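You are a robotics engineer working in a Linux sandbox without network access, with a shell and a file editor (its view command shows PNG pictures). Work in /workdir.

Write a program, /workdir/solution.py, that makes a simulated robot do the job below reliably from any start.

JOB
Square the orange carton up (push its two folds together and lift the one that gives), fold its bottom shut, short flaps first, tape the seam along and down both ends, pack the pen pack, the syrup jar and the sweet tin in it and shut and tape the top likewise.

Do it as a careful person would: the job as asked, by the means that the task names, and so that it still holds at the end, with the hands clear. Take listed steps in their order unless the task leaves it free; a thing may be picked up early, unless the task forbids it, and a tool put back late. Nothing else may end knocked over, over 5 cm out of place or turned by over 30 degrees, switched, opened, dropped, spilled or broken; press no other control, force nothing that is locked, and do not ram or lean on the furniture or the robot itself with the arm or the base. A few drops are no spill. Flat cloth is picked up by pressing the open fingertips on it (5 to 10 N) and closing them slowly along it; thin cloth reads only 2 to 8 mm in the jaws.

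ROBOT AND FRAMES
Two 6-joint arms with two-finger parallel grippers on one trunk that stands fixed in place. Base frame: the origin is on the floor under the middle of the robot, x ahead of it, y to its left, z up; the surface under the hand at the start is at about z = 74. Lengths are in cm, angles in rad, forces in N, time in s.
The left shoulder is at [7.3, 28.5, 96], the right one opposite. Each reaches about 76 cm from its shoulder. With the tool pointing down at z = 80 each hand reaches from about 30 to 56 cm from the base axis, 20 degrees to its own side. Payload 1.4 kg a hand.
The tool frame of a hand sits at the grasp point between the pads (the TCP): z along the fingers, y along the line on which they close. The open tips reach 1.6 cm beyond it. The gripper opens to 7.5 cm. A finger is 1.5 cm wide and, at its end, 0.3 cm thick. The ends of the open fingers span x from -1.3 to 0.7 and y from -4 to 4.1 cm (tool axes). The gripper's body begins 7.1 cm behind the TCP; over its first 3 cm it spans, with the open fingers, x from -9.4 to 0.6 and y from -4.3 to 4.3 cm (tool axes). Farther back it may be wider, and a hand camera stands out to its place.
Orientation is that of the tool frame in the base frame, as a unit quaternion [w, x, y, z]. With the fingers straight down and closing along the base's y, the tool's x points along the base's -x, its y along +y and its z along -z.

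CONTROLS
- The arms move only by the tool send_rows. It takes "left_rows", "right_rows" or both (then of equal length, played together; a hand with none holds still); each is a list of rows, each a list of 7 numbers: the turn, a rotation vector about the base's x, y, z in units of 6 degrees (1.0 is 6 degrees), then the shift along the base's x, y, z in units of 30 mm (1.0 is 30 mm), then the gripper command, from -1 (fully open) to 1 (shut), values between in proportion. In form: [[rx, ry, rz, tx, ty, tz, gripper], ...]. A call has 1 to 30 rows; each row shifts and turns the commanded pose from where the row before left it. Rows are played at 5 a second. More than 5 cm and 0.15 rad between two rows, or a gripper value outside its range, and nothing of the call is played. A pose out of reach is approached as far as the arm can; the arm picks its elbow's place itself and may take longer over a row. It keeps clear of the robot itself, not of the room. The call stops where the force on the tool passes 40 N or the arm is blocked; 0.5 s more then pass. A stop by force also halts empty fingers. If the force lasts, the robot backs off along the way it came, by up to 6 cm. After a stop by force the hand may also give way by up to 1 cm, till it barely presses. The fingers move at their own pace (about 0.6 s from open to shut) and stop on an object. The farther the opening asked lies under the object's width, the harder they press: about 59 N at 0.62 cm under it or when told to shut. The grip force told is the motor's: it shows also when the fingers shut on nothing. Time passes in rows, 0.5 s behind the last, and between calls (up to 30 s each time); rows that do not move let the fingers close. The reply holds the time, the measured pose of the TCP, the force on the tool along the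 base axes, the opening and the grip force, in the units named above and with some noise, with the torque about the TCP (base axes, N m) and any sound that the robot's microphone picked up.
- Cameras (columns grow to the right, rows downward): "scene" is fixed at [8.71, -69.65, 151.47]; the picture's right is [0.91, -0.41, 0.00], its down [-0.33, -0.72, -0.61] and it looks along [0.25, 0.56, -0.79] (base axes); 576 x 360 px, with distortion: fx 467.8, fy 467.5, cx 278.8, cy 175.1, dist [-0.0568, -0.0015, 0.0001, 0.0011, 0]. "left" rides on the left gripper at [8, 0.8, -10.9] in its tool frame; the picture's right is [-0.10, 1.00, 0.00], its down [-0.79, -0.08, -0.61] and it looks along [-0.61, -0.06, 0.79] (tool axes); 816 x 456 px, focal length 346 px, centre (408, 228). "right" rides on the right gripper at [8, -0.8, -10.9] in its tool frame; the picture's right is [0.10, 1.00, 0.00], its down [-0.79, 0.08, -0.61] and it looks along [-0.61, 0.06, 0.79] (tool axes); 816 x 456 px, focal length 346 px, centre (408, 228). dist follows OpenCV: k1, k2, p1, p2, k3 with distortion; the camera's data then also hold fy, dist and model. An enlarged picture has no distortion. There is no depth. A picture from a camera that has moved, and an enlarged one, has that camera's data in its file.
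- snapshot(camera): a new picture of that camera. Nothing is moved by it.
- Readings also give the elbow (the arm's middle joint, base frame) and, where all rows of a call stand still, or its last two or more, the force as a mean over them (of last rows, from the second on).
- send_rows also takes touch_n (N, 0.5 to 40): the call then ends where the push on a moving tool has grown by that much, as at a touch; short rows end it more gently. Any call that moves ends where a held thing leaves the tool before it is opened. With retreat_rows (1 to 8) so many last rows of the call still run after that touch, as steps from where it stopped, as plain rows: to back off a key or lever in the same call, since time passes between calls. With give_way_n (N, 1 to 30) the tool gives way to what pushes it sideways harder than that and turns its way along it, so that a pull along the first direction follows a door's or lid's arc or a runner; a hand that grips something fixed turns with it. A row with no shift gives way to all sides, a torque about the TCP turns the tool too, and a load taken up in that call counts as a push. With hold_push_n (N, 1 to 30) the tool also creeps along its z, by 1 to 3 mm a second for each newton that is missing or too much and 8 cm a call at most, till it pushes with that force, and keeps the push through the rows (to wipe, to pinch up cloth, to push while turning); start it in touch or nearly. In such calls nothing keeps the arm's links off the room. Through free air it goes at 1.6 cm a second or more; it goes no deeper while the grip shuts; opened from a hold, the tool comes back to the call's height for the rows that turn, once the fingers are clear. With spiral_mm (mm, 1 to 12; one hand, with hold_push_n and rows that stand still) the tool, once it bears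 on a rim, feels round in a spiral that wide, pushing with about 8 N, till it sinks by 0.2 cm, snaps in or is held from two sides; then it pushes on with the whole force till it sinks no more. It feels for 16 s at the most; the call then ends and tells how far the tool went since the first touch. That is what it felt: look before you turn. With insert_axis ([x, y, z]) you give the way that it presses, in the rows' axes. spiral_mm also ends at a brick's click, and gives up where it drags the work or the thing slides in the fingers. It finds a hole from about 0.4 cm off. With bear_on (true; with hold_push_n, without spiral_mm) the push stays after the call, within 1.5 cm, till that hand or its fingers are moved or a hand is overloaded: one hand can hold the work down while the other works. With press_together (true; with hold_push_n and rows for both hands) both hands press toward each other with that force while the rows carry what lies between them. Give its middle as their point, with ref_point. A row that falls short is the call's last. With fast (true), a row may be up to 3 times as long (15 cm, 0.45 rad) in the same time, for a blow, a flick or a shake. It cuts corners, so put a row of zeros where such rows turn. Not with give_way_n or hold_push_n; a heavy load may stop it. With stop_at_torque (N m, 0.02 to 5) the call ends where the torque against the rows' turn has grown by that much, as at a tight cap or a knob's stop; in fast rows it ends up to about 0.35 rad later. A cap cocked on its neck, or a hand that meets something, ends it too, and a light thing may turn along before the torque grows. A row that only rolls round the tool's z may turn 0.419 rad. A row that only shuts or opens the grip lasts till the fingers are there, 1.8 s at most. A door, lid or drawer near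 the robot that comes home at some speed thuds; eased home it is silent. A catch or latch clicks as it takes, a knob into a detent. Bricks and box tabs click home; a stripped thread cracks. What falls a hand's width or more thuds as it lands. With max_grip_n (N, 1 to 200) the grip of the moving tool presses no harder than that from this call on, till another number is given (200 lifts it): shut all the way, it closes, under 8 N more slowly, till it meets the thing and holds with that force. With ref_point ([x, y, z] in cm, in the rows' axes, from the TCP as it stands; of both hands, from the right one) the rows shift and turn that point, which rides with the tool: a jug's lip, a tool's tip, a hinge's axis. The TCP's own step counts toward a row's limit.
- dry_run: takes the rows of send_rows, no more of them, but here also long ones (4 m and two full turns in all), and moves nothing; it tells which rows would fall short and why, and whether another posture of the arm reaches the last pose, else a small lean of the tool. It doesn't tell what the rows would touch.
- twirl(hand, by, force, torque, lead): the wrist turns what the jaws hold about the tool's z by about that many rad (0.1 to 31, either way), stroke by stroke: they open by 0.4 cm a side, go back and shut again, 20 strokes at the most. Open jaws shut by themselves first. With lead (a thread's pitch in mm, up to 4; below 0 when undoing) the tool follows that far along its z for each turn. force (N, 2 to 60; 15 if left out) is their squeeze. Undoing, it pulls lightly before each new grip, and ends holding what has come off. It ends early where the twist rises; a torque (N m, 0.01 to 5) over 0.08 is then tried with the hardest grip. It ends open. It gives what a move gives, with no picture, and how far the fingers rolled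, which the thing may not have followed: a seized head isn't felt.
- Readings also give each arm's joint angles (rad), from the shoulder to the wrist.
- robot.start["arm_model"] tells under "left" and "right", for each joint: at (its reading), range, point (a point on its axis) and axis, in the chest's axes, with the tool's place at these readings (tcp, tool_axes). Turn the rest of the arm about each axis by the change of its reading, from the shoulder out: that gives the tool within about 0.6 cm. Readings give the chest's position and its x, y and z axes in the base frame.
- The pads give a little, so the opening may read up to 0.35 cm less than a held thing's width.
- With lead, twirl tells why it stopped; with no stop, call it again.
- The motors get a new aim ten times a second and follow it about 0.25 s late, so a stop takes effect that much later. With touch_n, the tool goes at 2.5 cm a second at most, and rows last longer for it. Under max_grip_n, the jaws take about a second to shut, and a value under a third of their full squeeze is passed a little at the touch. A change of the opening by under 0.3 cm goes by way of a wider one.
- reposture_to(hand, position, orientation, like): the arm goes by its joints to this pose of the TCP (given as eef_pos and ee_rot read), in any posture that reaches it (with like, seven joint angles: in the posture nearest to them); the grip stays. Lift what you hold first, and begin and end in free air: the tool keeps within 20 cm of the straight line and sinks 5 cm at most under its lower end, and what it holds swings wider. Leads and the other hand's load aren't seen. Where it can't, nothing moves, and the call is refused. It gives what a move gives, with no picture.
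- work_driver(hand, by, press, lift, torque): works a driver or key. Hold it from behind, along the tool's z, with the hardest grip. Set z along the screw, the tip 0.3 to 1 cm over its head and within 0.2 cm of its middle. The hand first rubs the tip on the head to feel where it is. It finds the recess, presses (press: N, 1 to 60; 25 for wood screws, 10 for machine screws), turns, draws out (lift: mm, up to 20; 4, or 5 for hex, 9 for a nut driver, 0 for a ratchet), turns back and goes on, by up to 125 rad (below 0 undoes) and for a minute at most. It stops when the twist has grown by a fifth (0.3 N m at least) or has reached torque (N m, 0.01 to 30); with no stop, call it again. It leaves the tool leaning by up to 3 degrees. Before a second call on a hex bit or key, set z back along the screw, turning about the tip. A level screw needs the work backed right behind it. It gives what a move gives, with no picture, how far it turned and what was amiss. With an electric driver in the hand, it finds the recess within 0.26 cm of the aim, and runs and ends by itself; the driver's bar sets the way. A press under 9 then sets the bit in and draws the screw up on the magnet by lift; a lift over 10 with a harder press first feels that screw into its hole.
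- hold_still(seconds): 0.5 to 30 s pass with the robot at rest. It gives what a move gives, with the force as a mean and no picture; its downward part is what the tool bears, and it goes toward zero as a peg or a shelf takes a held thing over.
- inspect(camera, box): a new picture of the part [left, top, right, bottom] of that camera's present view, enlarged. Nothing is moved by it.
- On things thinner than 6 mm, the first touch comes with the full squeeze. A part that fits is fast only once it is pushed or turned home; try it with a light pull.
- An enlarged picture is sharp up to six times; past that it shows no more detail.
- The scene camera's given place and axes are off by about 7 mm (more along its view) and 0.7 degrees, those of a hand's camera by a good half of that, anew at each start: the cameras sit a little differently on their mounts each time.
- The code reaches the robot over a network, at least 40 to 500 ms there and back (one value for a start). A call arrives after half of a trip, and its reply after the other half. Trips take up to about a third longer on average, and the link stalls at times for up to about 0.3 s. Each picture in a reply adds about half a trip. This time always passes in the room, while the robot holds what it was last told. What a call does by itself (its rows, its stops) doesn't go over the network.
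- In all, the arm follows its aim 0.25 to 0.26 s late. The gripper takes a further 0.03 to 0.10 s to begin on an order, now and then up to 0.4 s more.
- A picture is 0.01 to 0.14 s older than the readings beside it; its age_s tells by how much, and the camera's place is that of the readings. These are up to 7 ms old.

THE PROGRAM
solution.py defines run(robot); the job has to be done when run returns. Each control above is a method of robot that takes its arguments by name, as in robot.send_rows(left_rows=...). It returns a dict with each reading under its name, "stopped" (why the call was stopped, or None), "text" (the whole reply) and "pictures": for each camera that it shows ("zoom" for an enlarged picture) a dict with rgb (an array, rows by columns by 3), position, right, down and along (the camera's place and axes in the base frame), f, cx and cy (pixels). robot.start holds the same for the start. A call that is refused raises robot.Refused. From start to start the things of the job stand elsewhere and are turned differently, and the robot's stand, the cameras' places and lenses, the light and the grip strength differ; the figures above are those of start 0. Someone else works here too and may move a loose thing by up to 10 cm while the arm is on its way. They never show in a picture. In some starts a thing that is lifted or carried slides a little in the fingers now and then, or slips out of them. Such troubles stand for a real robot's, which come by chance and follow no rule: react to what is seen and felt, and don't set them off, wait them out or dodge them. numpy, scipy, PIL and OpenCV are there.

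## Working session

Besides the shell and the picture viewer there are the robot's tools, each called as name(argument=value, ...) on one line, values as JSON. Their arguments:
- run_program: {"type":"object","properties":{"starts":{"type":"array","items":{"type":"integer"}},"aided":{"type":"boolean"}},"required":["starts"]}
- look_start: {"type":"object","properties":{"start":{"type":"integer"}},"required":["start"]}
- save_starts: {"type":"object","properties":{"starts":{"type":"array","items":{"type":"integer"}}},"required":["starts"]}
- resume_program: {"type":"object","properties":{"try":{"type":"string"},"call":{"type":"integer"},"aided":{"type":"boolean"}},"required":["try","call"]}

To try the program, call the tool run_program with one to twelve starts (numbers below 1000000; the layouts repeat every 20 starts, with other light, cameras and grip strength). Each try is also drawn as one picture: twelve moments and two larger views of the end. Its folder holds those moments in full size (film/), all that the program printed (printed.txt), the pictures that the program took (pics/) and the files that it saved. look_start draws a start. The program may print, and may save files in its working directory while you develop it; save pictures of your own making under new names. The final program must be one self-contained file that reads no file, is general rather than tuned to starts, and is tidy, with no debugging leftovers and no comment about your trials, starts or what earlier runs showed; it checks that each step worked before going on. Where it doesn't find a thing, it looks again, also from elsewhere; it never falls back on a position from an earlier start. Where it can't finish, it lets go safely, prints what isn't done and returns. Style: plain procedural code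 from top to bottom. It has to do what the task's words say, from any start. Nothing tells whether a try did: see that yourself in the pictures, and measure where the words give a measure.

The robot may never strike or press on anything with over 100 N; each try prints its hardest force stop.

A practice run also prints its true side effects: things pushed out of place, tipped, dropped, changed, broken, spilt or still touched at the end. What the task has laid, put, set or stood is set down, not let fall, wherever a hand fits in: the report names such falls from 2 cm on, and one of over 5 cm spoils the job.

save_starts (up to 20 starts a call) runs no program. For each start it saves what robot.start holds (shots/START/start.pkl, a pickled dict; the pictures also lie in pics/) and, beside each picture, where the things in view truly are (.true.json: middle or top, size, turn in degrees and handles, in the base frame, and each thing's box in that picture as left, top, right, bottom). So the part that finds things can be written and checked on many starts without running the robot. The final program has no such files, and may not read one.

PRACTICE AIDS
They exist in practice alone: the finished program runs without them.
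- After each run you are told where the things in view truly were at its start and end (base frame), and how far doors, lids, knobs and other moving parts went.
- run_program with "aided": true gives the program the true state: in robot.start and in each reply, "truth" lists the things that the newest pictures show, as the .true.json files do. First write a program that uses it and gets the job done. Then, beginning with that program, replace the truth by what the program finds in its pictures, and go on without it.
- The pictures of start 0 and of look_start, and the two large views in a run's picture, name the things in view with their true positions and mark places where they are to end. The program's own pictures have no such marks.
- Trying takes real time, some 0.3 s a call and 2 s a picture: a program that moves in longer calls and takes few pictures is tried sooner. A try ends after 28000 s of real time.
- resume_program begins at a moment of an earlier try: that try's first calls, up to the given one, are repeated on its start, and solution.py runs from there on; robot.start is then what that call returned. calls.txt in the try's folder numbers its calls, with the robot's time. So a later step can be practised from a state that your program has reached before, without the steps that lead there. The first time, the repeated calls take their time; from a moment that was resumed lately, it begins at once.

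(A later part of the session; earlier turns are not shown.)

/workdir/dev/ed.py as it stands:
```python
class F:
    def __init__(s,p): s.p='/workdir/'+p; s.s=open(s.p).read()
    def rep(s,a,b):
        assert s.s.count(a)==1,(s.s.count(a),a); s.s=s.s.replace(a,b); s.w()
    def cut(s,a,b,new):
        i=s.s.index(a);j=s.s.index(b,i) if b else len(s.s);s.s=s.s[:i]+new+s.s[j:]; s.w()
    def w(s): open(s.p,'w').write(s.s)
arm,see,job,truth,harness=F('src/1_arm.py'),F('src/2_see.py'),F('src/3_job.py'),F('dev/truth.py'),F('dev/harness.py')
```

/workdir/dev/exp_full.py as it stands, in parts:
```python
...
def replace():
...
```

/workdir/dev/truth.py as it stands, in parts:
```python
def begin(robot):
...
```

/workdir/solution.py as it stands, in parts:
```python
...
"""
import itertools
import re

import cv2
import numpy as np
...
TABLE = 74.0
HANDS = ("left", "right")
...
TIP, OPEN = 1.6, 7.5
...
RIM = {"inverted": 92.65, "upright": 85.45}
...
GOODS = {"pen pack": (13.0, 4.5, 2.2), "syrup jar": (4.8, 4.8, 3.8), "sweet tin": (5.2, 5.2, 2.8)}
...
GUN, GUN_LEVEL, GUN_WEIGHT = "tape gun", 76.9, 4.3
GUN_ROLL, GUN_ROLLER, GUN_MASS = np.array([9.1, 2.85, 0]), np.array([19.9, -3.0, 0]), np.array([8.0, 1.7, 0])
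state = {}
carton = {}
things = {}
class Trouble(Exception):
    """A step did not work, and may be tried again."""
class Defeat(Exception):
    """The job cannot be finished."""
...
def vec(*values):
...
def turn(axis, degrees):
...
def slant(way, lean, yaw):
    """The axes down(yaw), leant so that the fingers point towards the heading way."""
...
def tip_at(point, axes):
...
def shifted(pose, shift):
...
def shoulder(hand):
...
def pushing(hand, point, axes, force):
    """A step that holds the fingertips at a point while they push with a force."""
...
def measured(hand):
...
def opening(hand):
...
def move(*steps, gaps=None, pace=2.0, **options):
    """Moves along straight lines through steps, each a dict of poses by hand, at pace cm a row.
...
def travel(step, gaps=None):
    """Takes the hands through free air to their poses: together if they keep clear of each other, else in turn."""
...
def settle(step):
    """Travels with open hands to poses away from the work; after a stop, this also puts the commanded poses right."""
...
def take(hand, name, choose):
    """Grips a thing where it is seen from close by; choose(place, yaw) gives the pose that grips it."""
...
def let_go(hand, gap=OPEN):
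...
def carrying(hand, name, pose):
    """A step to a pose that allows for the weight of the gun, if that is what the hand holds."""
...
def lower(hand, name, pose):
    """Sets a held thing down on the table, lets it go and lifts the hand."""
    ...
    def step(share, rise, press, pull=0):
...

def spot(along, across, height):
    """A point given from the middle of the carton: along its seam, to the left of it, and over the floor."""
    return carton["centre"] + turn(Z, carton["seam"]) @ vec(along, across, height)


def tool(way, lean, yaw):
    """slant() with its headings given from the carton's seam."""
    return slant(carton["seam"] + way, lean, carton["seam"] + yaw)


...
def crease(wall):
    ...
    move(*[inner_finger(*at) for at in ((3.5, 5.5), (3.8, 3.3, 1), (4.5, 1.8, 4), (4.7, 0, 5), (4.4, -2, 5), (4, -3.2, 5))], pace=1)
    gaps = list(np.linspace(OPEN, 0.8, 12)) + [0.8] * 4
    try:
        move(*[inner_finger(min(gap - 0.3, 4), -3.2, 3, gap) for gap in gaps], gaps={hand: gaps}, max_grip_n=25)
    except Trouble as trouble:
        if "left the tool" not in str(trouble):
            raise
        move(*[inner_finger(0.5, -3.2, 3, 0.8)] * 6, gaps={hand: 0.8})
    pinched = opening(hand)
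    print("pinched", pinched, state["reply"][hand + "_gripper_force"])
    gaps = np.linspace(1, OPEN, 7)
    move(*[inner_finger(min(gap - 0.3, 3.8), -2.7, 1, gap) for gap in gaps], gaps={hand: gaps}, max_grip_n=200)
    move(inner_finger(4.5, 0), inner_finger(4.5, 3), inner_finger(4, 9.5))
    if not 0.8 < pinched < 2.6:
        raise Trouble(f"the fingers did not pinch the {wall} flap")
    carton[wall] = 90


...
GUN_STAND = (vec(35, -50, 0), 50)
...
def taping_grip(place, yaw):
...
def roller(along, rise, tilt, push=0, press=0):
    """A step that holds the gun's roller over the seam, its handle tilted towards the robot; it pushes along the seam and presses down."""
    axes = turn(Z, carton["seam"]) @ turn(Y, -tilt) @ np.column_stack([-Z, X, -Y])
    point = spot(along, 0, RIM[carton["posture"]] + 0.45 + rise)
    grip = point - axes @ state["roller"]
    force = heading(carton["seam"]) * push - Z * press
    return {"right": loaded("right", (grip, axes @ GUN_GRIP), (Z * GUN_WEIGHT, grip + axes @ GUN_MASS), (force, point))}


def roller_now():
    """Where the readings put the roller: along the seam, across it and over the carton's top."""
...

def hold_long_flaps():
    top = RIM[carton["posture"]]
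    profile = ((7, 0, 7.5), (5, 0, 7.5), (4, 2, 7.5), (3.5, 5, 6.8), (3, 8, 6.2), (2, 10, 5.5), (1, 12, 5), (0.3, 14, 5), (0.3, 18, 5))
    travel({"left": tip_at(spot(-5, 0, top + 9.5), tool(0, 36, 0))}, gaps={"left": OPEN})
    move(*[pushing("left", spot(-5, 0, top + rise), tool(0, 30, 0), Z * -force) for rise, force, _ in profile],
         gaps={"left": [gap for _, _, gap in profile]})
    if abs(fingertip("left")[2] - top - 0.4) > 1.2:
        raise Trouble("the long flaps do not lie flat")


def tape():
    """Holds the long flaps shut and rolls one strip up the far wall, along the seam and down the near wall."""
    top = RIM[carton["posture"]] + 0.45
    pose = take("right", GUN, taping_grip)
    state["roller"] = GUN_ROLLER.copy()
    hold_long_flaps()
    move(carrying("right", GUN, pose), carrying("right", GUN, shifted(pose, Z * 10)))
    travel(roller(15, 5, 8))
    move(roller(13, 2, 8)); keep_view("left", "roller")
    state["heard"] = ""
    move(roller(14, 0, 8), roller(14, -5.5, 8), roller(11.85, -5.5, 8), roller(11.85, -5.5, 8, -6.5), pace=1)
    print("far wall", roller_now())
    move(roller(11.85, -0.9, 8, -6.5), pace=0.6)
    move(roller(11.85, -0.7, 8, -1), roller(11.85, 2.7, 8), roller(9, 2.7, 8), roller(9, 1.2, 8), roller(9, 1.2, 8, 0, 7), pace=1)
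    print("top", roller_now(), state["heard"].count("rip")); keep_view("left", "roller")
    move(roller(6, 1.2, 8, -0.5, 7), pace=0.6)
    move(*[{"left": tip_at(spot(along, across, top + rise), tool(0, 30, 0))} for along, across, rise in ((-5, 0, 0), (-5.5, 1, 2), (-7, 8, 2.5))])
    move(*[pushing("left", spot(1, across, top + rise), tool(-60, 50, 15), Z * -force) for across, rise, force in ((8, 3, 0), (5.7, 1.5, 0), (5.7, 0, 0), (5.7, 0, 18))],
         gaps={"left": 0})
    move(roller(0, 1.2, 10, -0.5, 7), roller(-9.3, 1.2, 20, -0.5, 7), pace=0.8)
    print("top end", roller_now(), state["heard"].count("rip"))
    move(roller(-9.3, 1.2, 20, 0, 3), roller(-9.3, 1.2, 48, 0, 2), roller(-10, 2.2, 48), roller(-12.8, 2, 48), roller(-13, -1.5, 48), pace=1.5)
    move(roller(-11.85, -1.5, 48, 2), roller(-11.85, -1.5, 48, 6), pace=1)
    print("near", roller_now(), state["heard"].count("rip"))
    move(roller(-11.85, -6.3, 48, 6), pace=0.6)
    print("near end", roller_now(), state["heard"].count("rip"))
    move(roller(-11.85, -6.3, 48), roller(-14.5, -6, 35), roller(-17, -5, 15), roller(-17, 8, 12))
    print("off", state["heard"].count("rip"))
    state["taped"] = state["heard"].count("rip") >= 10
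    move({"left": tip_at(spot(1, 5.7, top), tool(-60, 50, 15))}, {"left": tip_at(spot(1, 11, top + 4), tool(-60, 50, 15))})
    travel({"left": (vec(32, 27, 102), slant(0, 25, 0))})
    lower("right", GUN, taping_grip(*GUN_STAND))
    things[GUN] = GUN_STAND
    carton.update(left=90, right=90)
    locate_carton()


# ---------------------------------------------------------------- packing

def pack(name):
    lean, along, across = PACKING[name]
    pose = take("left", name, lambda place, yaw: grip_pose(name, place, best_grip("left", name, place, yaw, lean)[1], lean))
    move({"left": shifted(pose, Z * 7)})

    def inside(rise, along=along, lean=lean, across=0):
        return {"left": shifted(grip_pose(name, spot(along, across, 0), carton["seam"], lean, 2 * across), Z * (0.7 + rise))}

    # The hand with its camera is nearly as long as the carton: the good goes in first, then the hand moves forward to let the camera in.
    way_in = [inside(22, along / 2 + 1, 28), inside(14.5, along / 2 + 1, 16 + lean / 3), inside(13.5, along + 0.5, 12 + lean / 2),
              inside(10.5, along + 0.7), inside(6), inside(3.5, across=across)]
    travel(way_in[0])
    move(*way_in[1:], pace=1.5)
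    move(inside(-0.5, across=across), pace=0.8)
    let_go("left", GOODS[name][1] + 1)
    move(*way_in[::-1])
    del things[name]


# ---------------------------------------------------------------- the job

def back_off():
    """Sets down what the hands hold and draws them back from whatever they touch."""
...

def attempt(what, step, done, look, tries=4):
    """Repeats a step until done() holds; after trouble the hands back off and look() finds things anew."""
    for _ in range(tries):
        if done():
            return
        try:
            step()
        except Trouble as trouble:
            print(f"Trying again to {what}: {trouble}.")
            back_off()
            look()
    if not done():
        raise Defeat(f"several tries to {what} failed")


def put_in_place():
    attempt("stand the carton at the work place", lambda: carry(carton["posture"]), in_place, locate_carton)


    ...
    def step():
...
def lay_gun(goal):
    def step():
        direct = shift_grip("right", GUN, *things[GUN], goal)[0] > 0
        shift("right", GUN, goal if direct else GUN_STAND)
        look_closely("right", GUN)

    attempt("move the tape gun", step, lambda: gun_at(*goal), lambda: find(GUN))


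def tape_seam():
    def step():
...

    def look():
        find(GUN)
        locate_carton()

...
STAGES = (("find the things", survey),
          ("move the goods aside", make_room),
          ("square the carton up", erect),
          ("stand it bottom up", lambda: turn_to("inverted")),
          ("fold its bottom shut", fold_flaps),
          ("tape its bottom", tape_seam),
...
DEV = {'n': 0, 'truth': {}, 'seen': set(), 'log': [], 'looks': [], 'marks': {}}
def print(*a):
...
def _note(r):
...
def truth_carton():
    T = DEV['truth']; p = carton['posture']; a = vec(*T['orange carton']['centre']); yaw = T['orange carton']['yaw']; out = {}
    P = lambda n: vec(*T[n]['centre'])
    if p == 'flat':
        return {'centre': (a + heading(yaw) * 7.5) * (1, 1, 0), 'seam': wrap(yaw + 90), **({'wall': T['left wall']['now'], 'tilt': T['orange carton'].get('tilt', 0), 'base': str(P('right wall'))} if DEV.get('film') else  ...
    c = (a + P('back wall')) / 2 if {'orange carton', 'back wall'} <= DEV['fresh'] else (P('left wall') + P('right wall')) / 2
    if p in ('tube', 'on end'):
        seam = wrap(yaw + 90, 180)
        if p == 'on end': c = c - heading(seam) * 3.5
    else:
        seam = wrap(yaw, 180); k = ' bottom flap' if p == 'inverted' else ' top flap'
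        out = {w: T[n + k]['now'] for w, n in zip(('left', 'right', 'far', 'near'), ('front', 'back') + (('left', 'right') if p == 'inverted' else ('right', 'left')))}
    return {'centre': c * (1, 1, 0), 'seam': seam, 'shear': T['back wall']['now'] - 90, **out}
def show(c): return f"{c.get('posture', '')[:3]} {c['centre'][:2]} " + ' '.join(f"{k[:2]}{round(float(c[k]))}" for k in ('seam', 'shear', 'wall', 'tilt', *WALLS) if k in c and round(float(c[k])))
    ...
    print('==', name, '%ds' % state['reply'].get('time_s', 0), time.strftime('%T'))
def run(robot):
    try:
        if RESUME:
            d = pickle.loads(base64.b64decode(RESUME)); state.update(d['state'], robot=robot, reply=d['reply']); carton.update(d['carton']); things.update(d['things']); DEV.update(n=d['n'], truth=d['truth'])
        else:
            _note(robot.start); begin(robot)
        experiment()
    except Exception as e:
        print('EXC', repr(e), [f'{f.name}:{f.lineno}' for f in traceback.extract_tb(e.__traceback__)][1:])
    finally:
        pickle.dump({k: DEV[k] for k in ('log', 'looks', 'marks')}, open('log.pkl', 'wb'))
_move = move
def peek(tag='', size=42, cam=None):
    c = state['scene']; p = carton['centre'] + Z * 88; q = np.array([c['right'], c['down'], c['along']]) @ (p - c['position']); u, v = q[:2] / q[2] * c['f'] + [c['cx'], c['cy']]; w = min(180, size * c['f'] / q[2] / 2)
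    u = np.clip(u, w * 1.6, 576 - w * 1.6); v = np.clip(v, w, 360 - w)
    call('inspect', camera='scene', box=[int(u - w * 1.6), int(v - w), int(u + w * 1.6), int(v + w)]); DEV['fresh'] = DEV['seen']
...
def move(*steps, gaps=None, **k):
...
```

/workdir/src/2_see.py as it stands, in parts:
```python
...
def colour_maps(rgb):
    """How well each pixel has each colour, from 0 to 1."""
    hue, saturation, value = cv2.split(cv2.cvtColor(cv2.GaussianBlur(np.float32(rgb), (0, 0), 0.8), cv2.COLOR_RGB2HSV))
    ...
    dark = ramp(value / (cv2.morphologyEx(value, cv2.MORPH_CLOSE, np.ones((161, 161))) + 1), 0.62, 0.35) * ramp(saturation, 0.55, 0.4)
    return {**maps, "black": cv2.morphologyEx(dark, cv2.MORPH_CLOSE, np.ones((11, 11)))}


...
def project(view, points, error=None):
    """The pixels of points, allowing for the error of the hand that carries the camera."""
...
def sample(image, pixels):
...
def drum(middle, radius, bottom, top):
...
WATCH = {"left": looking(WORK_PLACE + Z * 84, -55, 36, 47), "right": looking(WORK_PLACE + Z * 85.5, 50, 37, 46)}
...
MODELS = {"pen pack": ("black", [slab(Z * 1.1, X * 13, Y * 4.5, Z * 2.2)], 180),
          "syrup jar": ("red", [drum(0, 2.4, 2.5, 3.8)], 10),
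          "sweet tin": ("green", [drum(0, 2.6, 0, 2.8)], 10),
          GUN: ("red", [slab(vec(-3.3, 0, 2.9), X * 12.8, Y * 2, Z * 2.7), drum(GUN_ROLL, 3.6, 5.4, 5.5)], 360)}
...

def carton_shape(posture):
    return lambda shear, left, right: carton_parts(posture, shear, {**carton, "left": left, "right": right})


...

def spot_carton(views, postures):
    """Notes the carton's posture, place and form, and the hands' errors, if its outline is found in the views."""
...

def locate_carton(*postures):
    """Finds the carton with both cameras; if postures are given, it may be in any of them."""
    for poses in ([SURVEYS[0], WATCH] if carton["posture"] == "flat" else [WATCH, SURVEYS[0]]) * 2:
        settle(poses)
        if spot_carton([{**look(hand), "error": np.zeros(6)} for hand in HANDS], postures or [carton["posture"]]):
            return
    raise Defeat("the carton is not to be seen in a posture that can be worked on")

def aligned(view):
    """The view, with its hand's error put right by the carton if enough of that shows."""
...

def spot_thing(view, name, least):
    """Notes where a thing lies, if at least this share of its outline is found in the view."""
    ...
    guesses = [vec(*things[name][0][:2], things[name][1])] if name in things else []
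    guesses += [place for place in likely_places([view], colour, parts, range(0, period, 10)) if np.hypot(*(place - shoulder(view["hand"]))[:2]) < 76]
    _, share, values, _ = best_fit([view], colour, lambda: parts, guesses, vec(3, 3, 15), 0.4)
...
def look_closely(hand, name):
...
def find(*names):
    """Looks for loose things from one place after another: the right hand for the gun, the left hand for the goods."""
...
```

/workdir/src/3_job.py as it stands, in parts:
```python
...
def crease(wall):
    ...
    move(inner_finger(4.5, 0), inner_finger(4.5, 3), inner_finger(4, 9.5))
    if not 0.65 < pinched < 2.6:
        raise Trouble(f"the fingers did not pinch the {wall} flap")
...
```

```bash
cd /workdir && cat > /tmp/e.py <<'E'
from ed import *
arm.rep('import itertools\nimport re\n','import itertools\nimport re\nfrom contextlib import suppress\n')
see.rep('return {**maps, "black"','return {**maps, "hue": hue, "black"')
see.rep('"""How well each pixel has each colour, from 0 to 1."""','"""How well each pixel has each colour, from 0 to 1, and its hue."""')
see.rep('''def spot_thing(''','''def plausible(view, name, x, y, yaw):
    """Whether a thing could lie here: within the hand's reach and, if it is the gun, with its roll of tape showing."""
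    roll = sample(view["orange"], project(view, drum(vec(x, y, TABLE) + turn(Z, yaw) @ GUN_ROLL, 4.6, 2, 4.5)[None]))
    return np.hypot(*(shoulder(view["hand"])[:2] - (x, y))) < 76 and (name != GUN or roll.mean() > 0.2)


def spot_thing(''')
see.rep('if np.hypot(*(place - shoulder(view["hand"]))[:2]) < 76]','if plausible(view, name, *place)]')
see.rep('''        if spot_carton([{**look(hand), "error": np.zeros(6)} for hand in HANDS], postures or [carton["posture"]]):
            return
''','''        views = [{**look(hand), "error": np.zeros(6)} for hand in HANDS]
        if spot_carton(views, postures or [carton["posture"]]):
            return [{**view, "error": state["error"][view["hand"]]} for view in views]
''')
see.rep('''"""Finds the carton with both cameras; if''','''"""Finds the carton with both cameras and returns their views; if''')
job.cut('def spot(along','def tool(','')
see.rep('def carton_shape(','''def spot(along, across, height):
    """A point given from the middle of the carton: along its seam, to the left of it, and over the floor."""
    return carton["centre"] + turn(Z, carton["seam"]) @ vec(along, across, height)


def carton_shape(''')
see.s=see.s.replace('spot_carton','match_carton').replace('spot_thing','match_thing')
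see.s+='''def carton_samples(view, key, stations, acrosses):
    """One of a view's maps at stations (along the seam, over the shut top), a row for each, and at these distances to the left of the seam."""
    top = RIM[carton["posture"]] + 0.45
    return sample(view[key], project(view, np.array([[spot(along, across, top + rise) for across in acrosses] for along, rise in stations])))


def roller_offset(view):
    """How far to the left of the seam the tape runs over the gun's roller, which is held just above the far wall. Tape is yellower than the card."""
    stations, acrosses = [(11.5, rise) for rise in np.arange(1.5, 4.6, 0.25)], np.arange(-8, 8, 0.1)
    card = np.median(carton_samples(view, "hue", [(along, 0) for along in range(8)], (-1, 1)))
    tape = (np.abs(carton_samples(view, "hue", stations, acrosses) - card - 5) < 3.5) * carton_samples(view, "orange", stations, acrosses)
    likeness = np.convolve(tape.mean(axis=0), np.r_[[-0.5] * 8, [1] * 49, [-0.5] * 8] / 49, "same")
    DEV["share"] = likeness.max()
    if likeness.max() < 0.3:
        raise Trouble("the gun's roller is not to be seen over the seam")
    return acrosses[likeness.argmax()]


def bare_stretches(views):
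    """The stations along the seam and down the near wall at which neither view shows tape."""
    stations = np.array([(-10.9, -4), (-10.9, -2.5), (-10.9, -1.2)] + [(along, 0) for along in np.linspace(-9.6, 9.6, 13)])
    yellower = [np.median(carton_samples(view, "hue", stations, np.linspace(-1.5, 1.5, 7)), axis=1)
                - np.median(carton_samples(view, "hue", stations, (-5.5, -5, -4.5, -4, 4, 4.5, 5, 5.5)), axis=1) for view in views]
    print("yellower", *np.int32(np.round(yellower)))
    yellower[1][:3] = 0
    return stations[np.max(yellower, axis=0) < 2.2]


''';see.w()
job.rep('''    point = spot(along, 0, RIM[carton["posture"]] + 0.45 + rise)
    grip''','''    point = spot(*state["trim"] + (along, 0, RIM[carton["posture"]] + 0.45 + rise))
    grip''')
job.cut('def hold_long_flaps','def hold_long_flaps','''def roll(along, rise, tilt, push=0, press=0, pace=1.0):
    """Moves the roller, and trims the steps that follow: back over the seam, and to where it meets the surface that it bears on."""
    move(roller(along, rise, tilt, push, press), pace=pace)
    miss, trim = roller_now() - (along, 0, rise), state["trim"]
    DEV.setdefault("roll", []).append(f"{miss[1]:.1f}")
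    trim[:] = np.clip((miss[0] if abs(push) > 3 else trim[0], trim[1] - 0.6 * miss[1], miss[2] if press > 3 else trim[2]), -2.5, 2.5)


''')
job.cut('def tape():','# ---------------------------------------------------------------- packing','''def tape():
    """Holds the long flaps shut and rolls one strip up the far wall, along the seam and down the near wall."""
    top = RIM[carton["posture"]] + 0.45
    pose = take("right", GUN, taping_grip)
    state.update(roller=GUN_ROLLER, trim=np.zeros(3))
    hold_long_flaps()
    move(carrying("right", GUN, pose), carrying("right", GUN, shifted(pose, Z * 10)))
    travel(roller(15, 5, 8))
    roll(13, 2, 8)
    state["roller"] = GUN_ROLLER - Z * (roller_offset(aligned(look("left"))) - roller_now()[1])
    print("roller", state["roller"][2], DEV["share"])
    state["heard"] = ""
    for along, rise, push in ((14.5, 1, 0), (14.5, -5.5, 0), (11.7, -5.5, 0), (11.7, -5.5, -6.5), (11.7, -5.5, -6.5), (11.7, -3, -6.5), (11.7, -0.9, -6.5)):
        roll(along, rise, 8, push, pace=0.6 if push else 1.2)
    far_rips = state["heard"].count("rip")
    print("far wall", far_rips, state["trim"])
    move(roller(11.7, -0.7, 8, -1), roller(11.9, 2.9, 8), roller(9.2, 2.9, 8), pace=1)
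    for along, press in ((9.2, 0), (9.2, 6), (9.2, 6), (6, 6)):
        roll(along, 0.8, 8, 0, press, pace=0.6)
    print("top", state["heard"].count("rip"), state["trim"])
    move(*[{"left": tip_at(spot(along, across, top + rise), tool(0, 30, 0))} for along, across, rise in ((-5, 0, 0), (-5.5, 1, 2), (-7, 8, 2.5))])
    move(*[pushing("left", spot(1, across, top + rise), tool(-60, 50, 15), Z * -force) for across, rise, force in ((8, 3, 0), (5.7, 1.5, 0), (5.7, 0, 0), (5.7, 0, 18))],
         gaps={"left": 0})
    for along, tilt in ((2.5, 9), (-1, 11), (-5, 15), (-9.4, 20)):
        roll(along, 0.8, tilt, -0.5, 6, pace=0.8)
    print("top end", state["heard"].count("rip"), state["trim"])
    move(roller(-9.4, 0.8, 20, 0, 2), roller(-9.4, 1, 48, 0, 1), roller(-10, 2.2, 48), roller(-13, 2, 48), pace=1.5)
    for along, rise, push in ((-13, -1.3, 0), (-11.2, -1.3, 0), (-11.2, -1.3, 6), (-11.2, -1.3, 6), (-11.2, -3.5, 6), (-11.2, -6.3, 6)):
        roll(along, rise, 48, push, pace=0.6 if push else 1.2)
    print("near end", state["heard"].count("rip"), state["trim"], *DEV.pop("roll"))
    move(roller(-11.2, -6.3, 48), roller(-14.5, -6, 35), roller(-17, -5, 15), roller(-17, 8, 12))
    state["far rips"] = max(state["far rips"], far_rips)
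    move({"left": tip_at(spot(1, 5.7, top), tool(-60, 50, 15))}, {"left": tip_at(spot(1, 11, top + 4), tool(-60, 50, 15))})
    travel({"left": (vec(32, 27, 102), slant(0, 25, 0))})
    lower("right", GUN, taping_grip(*GUN_STAND))
    things[GUN] = GUN_STAND
    carton.update(left=90, right=90)
    check_seam()


def check_seam():
    """Notes whether the seam is taped. No camera sees the far wall; there the tape is heard as it rips off the roll."""
    bare = bare_stretches(locate_carton())
    state["taped"] = state["far rips"] >= 2 and not len(bare) and min(carton["left"], carton["right"]) > 75


''')
job.rep('''        find(GUN)
        locate_carton()

    state["taped"] = False''','''        find(GUN)
        check_seam()

    state.update({"taped": False, "far rips": 0})''')
job.cut('def attempt(','def put_in_place','''def attempt(what, step, done, review, tries=5):
    """Repeats a step until done() holds; after trouble the hands back off and review() finds things anew."""
    troubled = False
    for _ in range(tries):
        try:
            if troubled:
                back_off()
                review()
                troubled = False
            if not done():
                step()
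            if done():
                return
        except Trouble as trouble:
            print(f"Trouble while trying to {what}: {trouble}.")
            troubled = True
    raise Defeat(f"several tries to {what} failed")


''')
job.s=job.s.replace('def look():','def review():').replace(', look)',', review)');job.w()
job.rep('''    if not 0.65 < pinched < 2.6:''','''    if not (0.65 < pinched < 2.6 and squeeze > 1.2):''')
job.rep('''    pinched = opening(hand)
''','''    pinched, squeeze = opening(hand), state["reply"][hand + "_gripper_force"]
''')
job.rep('''    let_go("left", GOODS[name][1] + 1)
    move(*way_in[::-1])
''','''    let_go("left", GOODS[name][1] + 1)
    move(*way_in[:0:-1], gaps={"left": [state["gap"]["left"]] * 3 + [OPEN] * 2})
    things[name] = spot(along, across, 0), carton["seam"]
    look_closely("left", name)
    move(way_in[0])
    look_closely("left", name)
''')
job.s+='''

def run(robot):
    begin(robot)
    for k, (_, stage) in enumerate(STAGES):
        try:
            stage()
        except (Trouble, Defeat) as reason:
            print(f"Stopped because {reason}. Not done: {', '.join(what for what, _ in STAGES[k:])}.")
            with suppress(Trouble):
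                back_off()
            break
    with suppress(Trouble):
        settle(WATCH)
''';job.w()
harness.rep("c = state['scene'];","c = DEV['scene'];")
harness.rep("_note(robot.start); begin(robot)","_note(robot.start); begin(robot); state['scene'] = {k: v for k, v in robot.start['pictures']['scene'].items() if k != 'rgb'}")
harness.rep("c = DEV['scene'];","c = state['scene'];")
harness.rep("'shear': T['back wall']['now'] - 90,","'shear': (T['back wall']['now'] - 90) * (-1 if p in ('tube', 'upright') else 1),")
E
./py /tmp/e.py; sed -i 's/spot_carton/match_carton/; s/spot_thing/match_thing/' dev/vthings.py
cat > dev/watch.py <<'E'
_look, _mc, _mt = look, match_carton, match_thing
def look(hand):
    v = _look(hand); DEV['fresh'] = DEV['seen'] | DEV.get('last', set()); DEV['last'] = DEV['seen']
    pic = {**{k: v[k] for k in ('position', 'right', 'down', 'along', 'f', 'cx', 'cy')}, 'rgb': cv2.imencode('.png', v['rgb'])[1]}
    DEV['looks'].append(dict(kind=traceback.extract_stack()[-2].name, n=DEV['n'], pic=pic, carton=dict(carton), things=dict(things), truth=dict(DEV['truth']), seen=set(DEV['seen']), error=dict(state['error']), pose={h: measured(h) for h in HANDS}, gap={h: opening(h) for h in HANDS}, hand=hand))
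    return v
def match_carton(views, postures):
    ok = _mc(views, postures); s = ''
    if DEV['truth']:
        try:
            t = truth_carton(); DEV['looks'][-1]['true'] = {**carton, **t}
            s = f"E{((carton['centre'] - t['centre']) @ turn(Z, t['seam']))[:2]} {carton['seam'] - t['seam']:.0f} {carton['shear'] - t.get('shear', carton['shear']):.0f}" + ''.join(f" {w[0]}{t[w]:.0f}" for w in ('near', 'far') if t.get(w, 0) > 5 and t['left'] < 20)
        except KeyError: pass
    print(show(carton) if ok else 'NO CARTON', DEV['share'], s); return ok
def match_thing(view, name, least):
    ok = _mt(view, name, least); s = ''; DEV['looks'][-1]['name'] = name
    if ok and name in DEV['truth']:
        t = DEV['truth'][name]; c = vec(*t['centre'][:2], 0) + turn(Z, t['yaw']) @ vec(-5.5, -2, 0) * (name == GUN); s = f"E{np.linalg.norm(things[name][0] - c):.1f}"
    print(name[-3:] if name != 'pen pack' else 'pen', *(['%.0f,%.0f' % tuple(things[name][0][:2]) + (',%.0f' % things[name][1]) * (MODELS[name][2] > 10)] if ok else ['NOT']), DEV['share'][1:], s); return ok
E
sed -i "s#(\['/workdir/dev/truth.py'\] if os.environ.get('TRUTH','1')=='1' else \[\])#['/workdir/dev/watch.py']#" mk
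echo "def experiment(): steps()" | ./mk; python3 -m pyflakes solution.py 2>/dev/null | head; python3 -c "import solution"
```

```text
(no output)
```

run_program(starts=[25,26,39,21], aided=true)

```text
start 25: the program ran to its end; ended at 653 s after 400 calls; force stops 0; side effects: kit carton back bottom is still touched; picture: runs/073_start25/film.png
truly, at the start (base frame, cm): orange carton middle [48.9, -13.7, 74.2], turned -81.0 degrees; pen pack middle [61.1, 6.4, 75.1], turned -178.0 degrees; orange carton inside top [44.0, -14.5, 81.8], turned -81.0 degrees; syrup jar middle [50.7, 20.3, 75.9], turned 130.0 degrees; sweet tin middle [47.5, 2.7, 75.4], turned -25.0 degrees; orange carton left bottom flap middle [39.6, -12.2, 74.8], turned to 0.0 degrees (shut 90.0, open 0.0); orange carton front bottom flap middle [39.7, -15.2, 74.2], turned to 0.0 degrees (shut 90.0, open 0.0); orange carton back bottom flap middle [42.1, -30.0, 75.1], turned to 0.0 degrees (shut 90.0, open 0.0); orange carton left wall middle [48.5, -10.7, 74.8], turned to 2.0 degrees (shut 90.0, open 0.0); orange carton back wall middle [51.3, -28.5, 75.1], turned to 178.0 degrees (shut 90.0, open 0.0); orange carton left top flap middle [57.3, -9.3, 74.8], turned to 0.0 degrees (shut 90.0, open 0.0); orange carton front top flap middle [58.2, -12.2, 74.2], turned to 0.0 degrees (shut 90.0, open 0.0); orange carton back top flap middle [60.6, -27.0, 75.1], turned to 0.0 degrees (shut 90.0, open 0.0)
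truly, at the end (base frame, cm): orange carton middle [44.2, 9.8, 87.1], turned 156.0 degrees; pen pack middle [34.6, 20.0, 75.1], turned -180.0 degrees; syrup jar middle [50.7, 20.3, 75.9], turned 130.0 degrees; sweet tin middle [56.6, 14.5, 75.4], turned -11.0 degrees; orange carton back wall middle [37.1, -3.8, 87.1], turned to 93.7 degrees (shut 90.0, open 0.0); orange carton back bottom flap middle [37.1, -3.8, 96.5], turned to 0.1 degrees (shut 90.0, open 0.0); orange carton front bottom flap middle [44.2, 9.7, 96.5], turned to 1.4 degrees (shut 90.0, open 0.0); orange carton back top flap middle [37.1, -3.8, 77.8], turned to 0.6 degrees (shut 90.0, open 0.0); orange carton right bottom flap middle [33.0, 6.3, 95.4], turned to 37.3 degrees (shut 90.0, open 0.0); orange carton left bottom flap middle [49.6, -1.0, 96.0], turned to 13.1 degrees (shut 90.0, open 0.0); orange carton left wall middle [50.4, -1.5, 87.1], turned to 86.3 degrees (shut 90.0, open 0.0); orange carton right wall middle [30.9, 7.4, 87.1], turned to 86.3 degrees (shut 90.0, open 0.0); orange carton left top flap middle [50.4, -1.5, 78.2], turned to -1.1 degrees (shut 90.0, open 0.0); orange carton right top flap middle [30.9, 7.4, 78.2], turned to 0.0 degrees (shut 90.0, open 0.0); orange carton front top flap middle [44.2, 9.7, 77.8], turned to 0.3 degrees (shut 90.0, open 0.0); leaflet middle [79.1, -20.9, 87.3], turned -99.0 degrees
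truly, parts that move: orange carton left bottom flap turns from 90 (shut) to 0 (open) degrees: 0 at the start, -6.7 to 30.4 on the way, 13.1 at the end; orange carton front bottom flap turns from 90 (shut) to 0 (open) degrees: 0 at the start, -9.1 to 6.6 on the way, 1.4 at the end; orange carton back bottom flap turns from 90 (shut) to 0 (open) degrees: 0 at the start, -14.8 to 2.8 on the way, 0.1 at the end; orange carton left wall turns from 90 (shut) to 0 (open) degrees: 2 at the start, 2 to 127.1 on the way, 86.3 at the end; orange carton back wall turns from 90 (shut) to 0 (open) degrees: 178 at the start, 52.9 to 178 on the way, 93.7 at the end; orange carton left top flap turns from 90 (shut) to 0 (open) degrees: 0 at the start, -1.4 to 0 on the way, -1.1 at the end; orange carton front top flap turns from 90 (shut) to 0 (open) degrees: 0 at the start, -1.8 to 9.1 on the way, 0.3 at the end; orange carton back top flap turns from 90 (shut) to 0 (open) degrees: 0 at the start, -2 to 1.4 on the way, 0.6 at the end

start 26: the program ran to its end; ended at 930 s after 521 calls; force stops 3, the hardest at 40 N; side effects: kit carton right top is still touched; syrup jar was let fall 2 cm into its place; picture: runs/073_start26/film.png
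truly, at the start (base frame, cm): orange carton middle [42.8, -22.3, 74.2], turned -102.0 degrees; pen pack middle [59.3, 13.6, 75.1], turned -83.0 degrees; orange carton inside top [37.9, -21.3, 81.8], turned -102.0 degrees; syrup jar middle [34.2, 9.0, 75.9], turned 12.0 degrees; sweet tin middle [57.2, -6.3, 75.4], turned -74.0 degrees; orange carton back bottom flap middle [30.4, -35.0, 75.1], turned to 0.0 degrees (shut 90.0, open 0.0); orange carton front bottom flap middle [33.6, -20.3, 74.2], turned to 0.0 degrees (shut 90.0, open 0.0); orange carton left bottom flap middle [34.6, -17.5, 74.8], turned to 0.0 degrees (shut 90.0, open 0.0); orange carton back wall middle [39.5, -37.0, 75.1], turned to 178.0 degrees (shut 90.0, open 0.0); orange carton left wall middle [43.4, -19.4, 74.8], turned to 2.0 degrees (shut 90.0, open 0.0); orange carton back top flap middle [48.7, -39.0, 75.1], turned to 0.0 degrees (shut 90.0, open 0.0); orange carton front top flap middle [51.9, -24.4, 74.2], turned to 0.0 degrees (shut 90.0, open 0.0); orange carton left top flap middle [52.2, -21.3, 74.8], turned to 0.0 degrees (shut 90.0, open 0.0)
truly, at the end (base frame, cm): orange carton middle [43.4, 8.2, 79.7], turned -29.0 degrees; pen pack middle [40.3, -2.1, 75.9], turned -29.0 degrees; sweet tin middle [46.5, 1.0, 76.1], turned -72.0 degrees; orange carton right top flap middle [49.2, -3.8, 88.8], turned to 0.8 degrees (shut 90.0, open 0.0); orange carton left top flap middle [34.0, 4.8, 85.1], turned to 88.3 degrees (shut 90.0, open 0.0); orange carton right wall middle [49.2, -3.9, 79.8], turned to 87.5 degrees (shut 90.0, open 0.0); orange carton front top flap middle [43.3, 8.1, 89.1], turned to 1.4 degrees (shut 90.0, open 0.0); orange carton back top flap middle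 [36.5, -5.4, 89.2], turned to 0.8 degrees (shut 90.0, open 0.0); orange carton left wall middle [30.6, 6.5, 79.8], turned to 87.5 degrees (shut 90.0, open 0.0); orange carton back wall middle [36.4, -5.5, 79.8], turned to 92.5 degrees (shut 90.0, open 0.0); orange carton right bottom flap middle [45.8, -2.2, 74.6], turned to 89.7 degrees (shut 90.0, open 0.0); red tape gun middle [37.2, -44.6, 76.9], turned 50.0 degrees; leaflet middle [82.2, -31.7, 87.3], turned -91.0 degrees
truly, parts that move: orange carton back bottom flap turns from 90 (shut) to 0 (open) degrees: 0 at the start, -7.1 to 90.4 on the way, 89.7 at the end; orange carton front bottom flap turns from 90 (shut) to 0 (open) degrees: 0 at the start, -5 to 90.3 on the way, 89.7 at the end; orange carton left bottom flap turns from 90 (shut) to 0 (open) degrees: 0 at the start, -1.5 to 172 on the way, 89.7 at the end; orange carton back wall turns from 90 (shut) to 0 (open) degrees: 178 at the start, 46.6 to 178 on the way, 92.5 at the end; orange carton left wall turns from 90 (shut) to 0 (open) degrees: 2 at the start, 2 to 133.4 on the way, 87.5 at the end; orange carton back top flap turns from 90 (shut) to 0 (open) degrees: 0 at the start, -2.5 to 6.4 on the way, 0.8 at the end; orange carton front top flap turns from 90 (shut) to 0 (open) degrees: 0 at the start, -1.3 to 8.2 on the way, 1.4 at the end; orange carton left top flap turns from 90 (shut) to 0 (open) degrees: 0 at the start, -1.5 to 146.7 on the way, 88.3 at the end

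start 39: the program ran to its end; ended at 625 s after 326 calls; force stops 0; side effects: kit carton back bottom is still touched; kit carton front bottom is still touched; kit gun is still touched; picture: runs/073_start39/film.png
truly, at the start (base frame, cm): orange carton middle [33.5, -24.6, 74.2], turned -70.0 degrees; pen pack middle [52.9, 9.7, 75.1], turned 44.0 degrees; orange carton inside top [28.9, -26.3, 81.8], turned -70.0 degrees; syrup jar middle [43.1, -7.9, 75.9], turned -151.0 degrees; sweet tin middle [33.7, 2.4, 75.4], turned -41.0 degrees; orange carton front bottom flap middle [24.7, -27.8, 74.2], turned to 0.0 degrees (shut 90.0, open 0.0); orange carton left bottom flap middle [24.1, -24.8, 74.8], turned to 0.0 degrees (shut 90.0, open 0.0); orange carton back bottom flap middle [29.7, -41.9, 75.1], turned to 0.0 degrees (shut 90.0, open 0.0); orange carton left wall middle [32.5, -21.8, 74.8], turned to 2.0 degrees (shut 90.0, open 0.0); orange carton back wall middle [38.6, -38.7, 75.1], turned to 178.0 degrees (shut 90.0, open 0.0); orange carton right bottom flap middle [31.1, -44.6, 74.4], turned to -0.0 degrees (shut 90.0, open 0.0); orange carton left top flap middle [41.0, -18.7, 74.8], turned to 0.0 degrees (shut 90.0, open 0.0); orange carton front top flap middle [42.4, -21.4, 74.2], turned to 0.0 degrees (shut 90.0, open 0.0); orange carton back top flap middle [47.4, -35.6, 75.1], turned to 0.0 degrees (shut 90.0, open 0.0); red tape gun middle [40.1, -66.9, 76.9], turned 15.0 degrees
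truly, at the end (base frame, cm): orange carton middle [42.9, 8.2, 87.1], turned 153.0 degrees; pen pack middle [42.0, 20.5, 75.1], turned -178.0 degrees; orange carton inside top [39.4, 1.4, 92.1], turned 153.0 degrees; sweet tin middle [57.7, 20.6, 75.4], turned -13.0 degrees; orange carton right bottom flap middle [32.9, 4.5, 92.3], turned to 90.4 degrees (shut 90.0, open 0.0); orange carton right wall middle [29.6, 6.4, 87.1], turned to 87.4 degrees (shut 90.0, open 0.0); red tape gun middle [53.2, -6.2, 109.8], turned -51.0 degrees; orange carton front bottom flap middle [41.1, 4.8, 92.7], turned to 90.4 degrees (shut 90.0, open 0.0); orange carton back bottom flap middle [37.0, -1.8, 92.7], turned to 90.3 degrees (shut 90.0, open 0.0); orange carton back wall middle [35.3, -5.2, 87.1], turned to 92.6 degrees (shut 90.0, open 0.0); orange carton left bottom flap middle [45.3, -1.5, 92.2], turned to 92.1 degrees (shut 90.0, open 0.0); orange carton back top flap middle [35.4, -5.1, 77.8], turned to 1.5 degrees (shut 90.0, open 0.0); orange carton left wall middle [48.6, -3.3, 87.1], turned to 87.4 degrees (shut 90.0, open 0.0); orange carton left top flap middle [48.6, -3.3, 78.2], turned to 0.0 degrees (shut 90.0, open 0.0)
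truly, parts that move: orange carton front bottom flap turns from 90 (shut) to 0 (open) degrees: 0 at the start, -9.4 to 90.4 on the way, 90.4 at the end; orange carton left bottom flap turns from 90 (shut) to 0 (open) degrees: 0 at the start, 0 to 172 on the way, 92.1 at the end; orange carton back bottom flap turns from 90 (shut) to 0 (open) degrees: 0 at the start, 0 to 90.3 on the way, 90.3 at the end; orange carton left wall turns from 90 (shut) to 0 (open) degrees: 2 at the start, 2 to 129.4 on the way, 87.4 at the end; orange carton back wall turns from 90 (shut) to 0 (open) degrees: 178 at the start, 50.6 to 178 on the way, 92.6 at the end; orange carton right bottom flap turns from 90 (shut) to 0 (open) degrees: -0 at the start, -0 to 172 on the way, 90.4 at the end; orange carton left top flap turns from 90 (shut) to 0 (open) degrees: 0 at the start, 0 to 0 on the way, 0 at the end; orange carton front top flap turns from 90 (shut) to 0 (open) degrees: 0 at the start, 0 to 4.4 on the way, 1.2 at the end

start 21: the program ran to its end; ended at 600 s after 281 calls; force stops 0; side effects: none; picture: runs/073_start21/film.png
truly, at the start (base frame, cm): orange carton middle [40.6, -15.3, 74.2], turned -101.0 degrees; pen pack middle [53.8, 8.3, 75.1], turned -105.0 degrees; orange carton inside top [35.7, -14.3, 81.8], turned -101.0 degrees; syrup jar middle [54.1, 28.2, 75.9], turned 59.0 degrees; sweet tin middle [42.8, 4.9, 75.4], turned -177.0 degrees; orange carton left bottom flap middle [32.3, -10.6, 74.8], turned to 0.0 degrees (shut 90.0, open 0.0); orange carton left wall middle [41.1, -12.3, 74.8], turned to 2.0 degrees (shut 90.0, open 0.0); orange carton front bottom flap middle [31.4, -13.5, 74.2], turned to 0.0 degrees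 (shut 90.0, open 0.0); orange carton back bottom flap middle [28.5, -28.2, 75.1], turned to 0.0 degrees (shut 90.0, open 0.0); orange carton back wall middle [37.8, -30.0, 75.1], turned to 178.0 degrees (shut 90.0, open 0.0); orange carton left top flap middle [50.0, -14.0, 74.8], turned to 0.0 degrees (shut 90.0, open 0.0); orange carton front top flap middle [49.8, -17.0, 74.2], turned to 0.0 degrees (shut 90.0, open 0.0); orange carton right bottom flap middle [28.4, -31.3, 74.4], turned to -0.0 degrees (shut 90.0, open 0.0); orange carton right wall middle [37.2, -33.0, 74.4], turned to 2.0 degrees (shut 90.0, open 0.0); orange carton back top flap middle [47.0, -31.7, 75.1], turned to 0.0 degrees (shut 90.0, open 0.0); orange carton right top flap middle [46.0, -34.6, 74.4], turned to -0.0 degrees (shut 90.0, open 0.0)
truly, at the end (base frame, cm): orange carton middle [43.7, 7.9, 87.1], turned 155.0 degrees; pen pack middle [40.6, 29.3, 75.1], turned 3.0 degrees; syrup jar middle [54.1, 28.2, 75.9], turned 59.0 degrees; sweet tin middle [58.0, 21.5, 75.4], turned 174.0 degrees; red tape gun middle [38.3, -45.8, 76.9], turned 48.0 degrees; orange carton right bottom flap middle [33.9, 3.8, 92.4], turned to 89.3 degrees (shut 90.0, open 0.0); orange carton right wall middle [30.5, 5.6, 87.1], turned to 87.4 degrees (shut 90.0, open 0.0); orange carton front bottom flap middle [42.6, 5.6, 95.6], turned to 41.3 degrees (shut 90.0, open 0.0); orange carton back bottom flap middle [37.5, -3.9, 95.9], turned to 33.0 degrees (shut 90.0, open 0.0); orange carton right top flap middle [30.5, 5.6, 78.2], turned to 0.1 degrees (shut 90.0, open 0.0); orange carton left bottom flap middle [46.5, -1.7, 92.3], turned to 90.3 degrees (shut 90.0, open 0.0); orange carton back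 wall middle [36.6, -5.7, 87.1], turned to 92.6 degrees (shut 90.0, open 0.0); orange carton front top flap middle [43.7, 7.9, 77.8], turned to 0.9 degrees (shut 90.0, open 0.0); orange carton back top flap middle [36.7, -5.7, 77.8], turned to 0.6 degrees (shut 90.0, open 0.0)
truly, parts that move: orange carton left bottom flap turns from 90 (shut) to 0 (open) degrees: 0 at the start, 0 to 167.4 on the way, 90.3 at the end; orange carton left wall turns from 90 (shut) to 0 (open) degrees: 2 at the start, 2 to 130.5 on the way, 87.4 at the end; orange carton front bottom flap turns from 90 (shut) to 0 (open) degrees: 0 at the start, -8.5 to 84 on the way, 41.3 at the end; orange carton back bottom flap turns from 90 (shut) to 0 (open) degrees: 0 at the start, -6.5 to 72.8 on the way, 33 at the end; orange carton back wall turns from 90 (shut) to 0 (open) degrees: 178 at the start, 49.5 to 178 on the way, 92.6 at the end; orange carton left top flap turns from 90 (shut) to 0 (open) degrees: 0 at the start, 0 to 0 on the way, 0 at the end; orange carton front top flap turns from 90 (shut) to 0 (open) degrees: 0 at the start, 0 to 7.1 on the way, 0.9 at the end; orange carton right bottom flap turns from 90 (shut) to 0 (open) degrees: -0 at the start, -0 to 171.3 on the way, 89.3 at the end
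```

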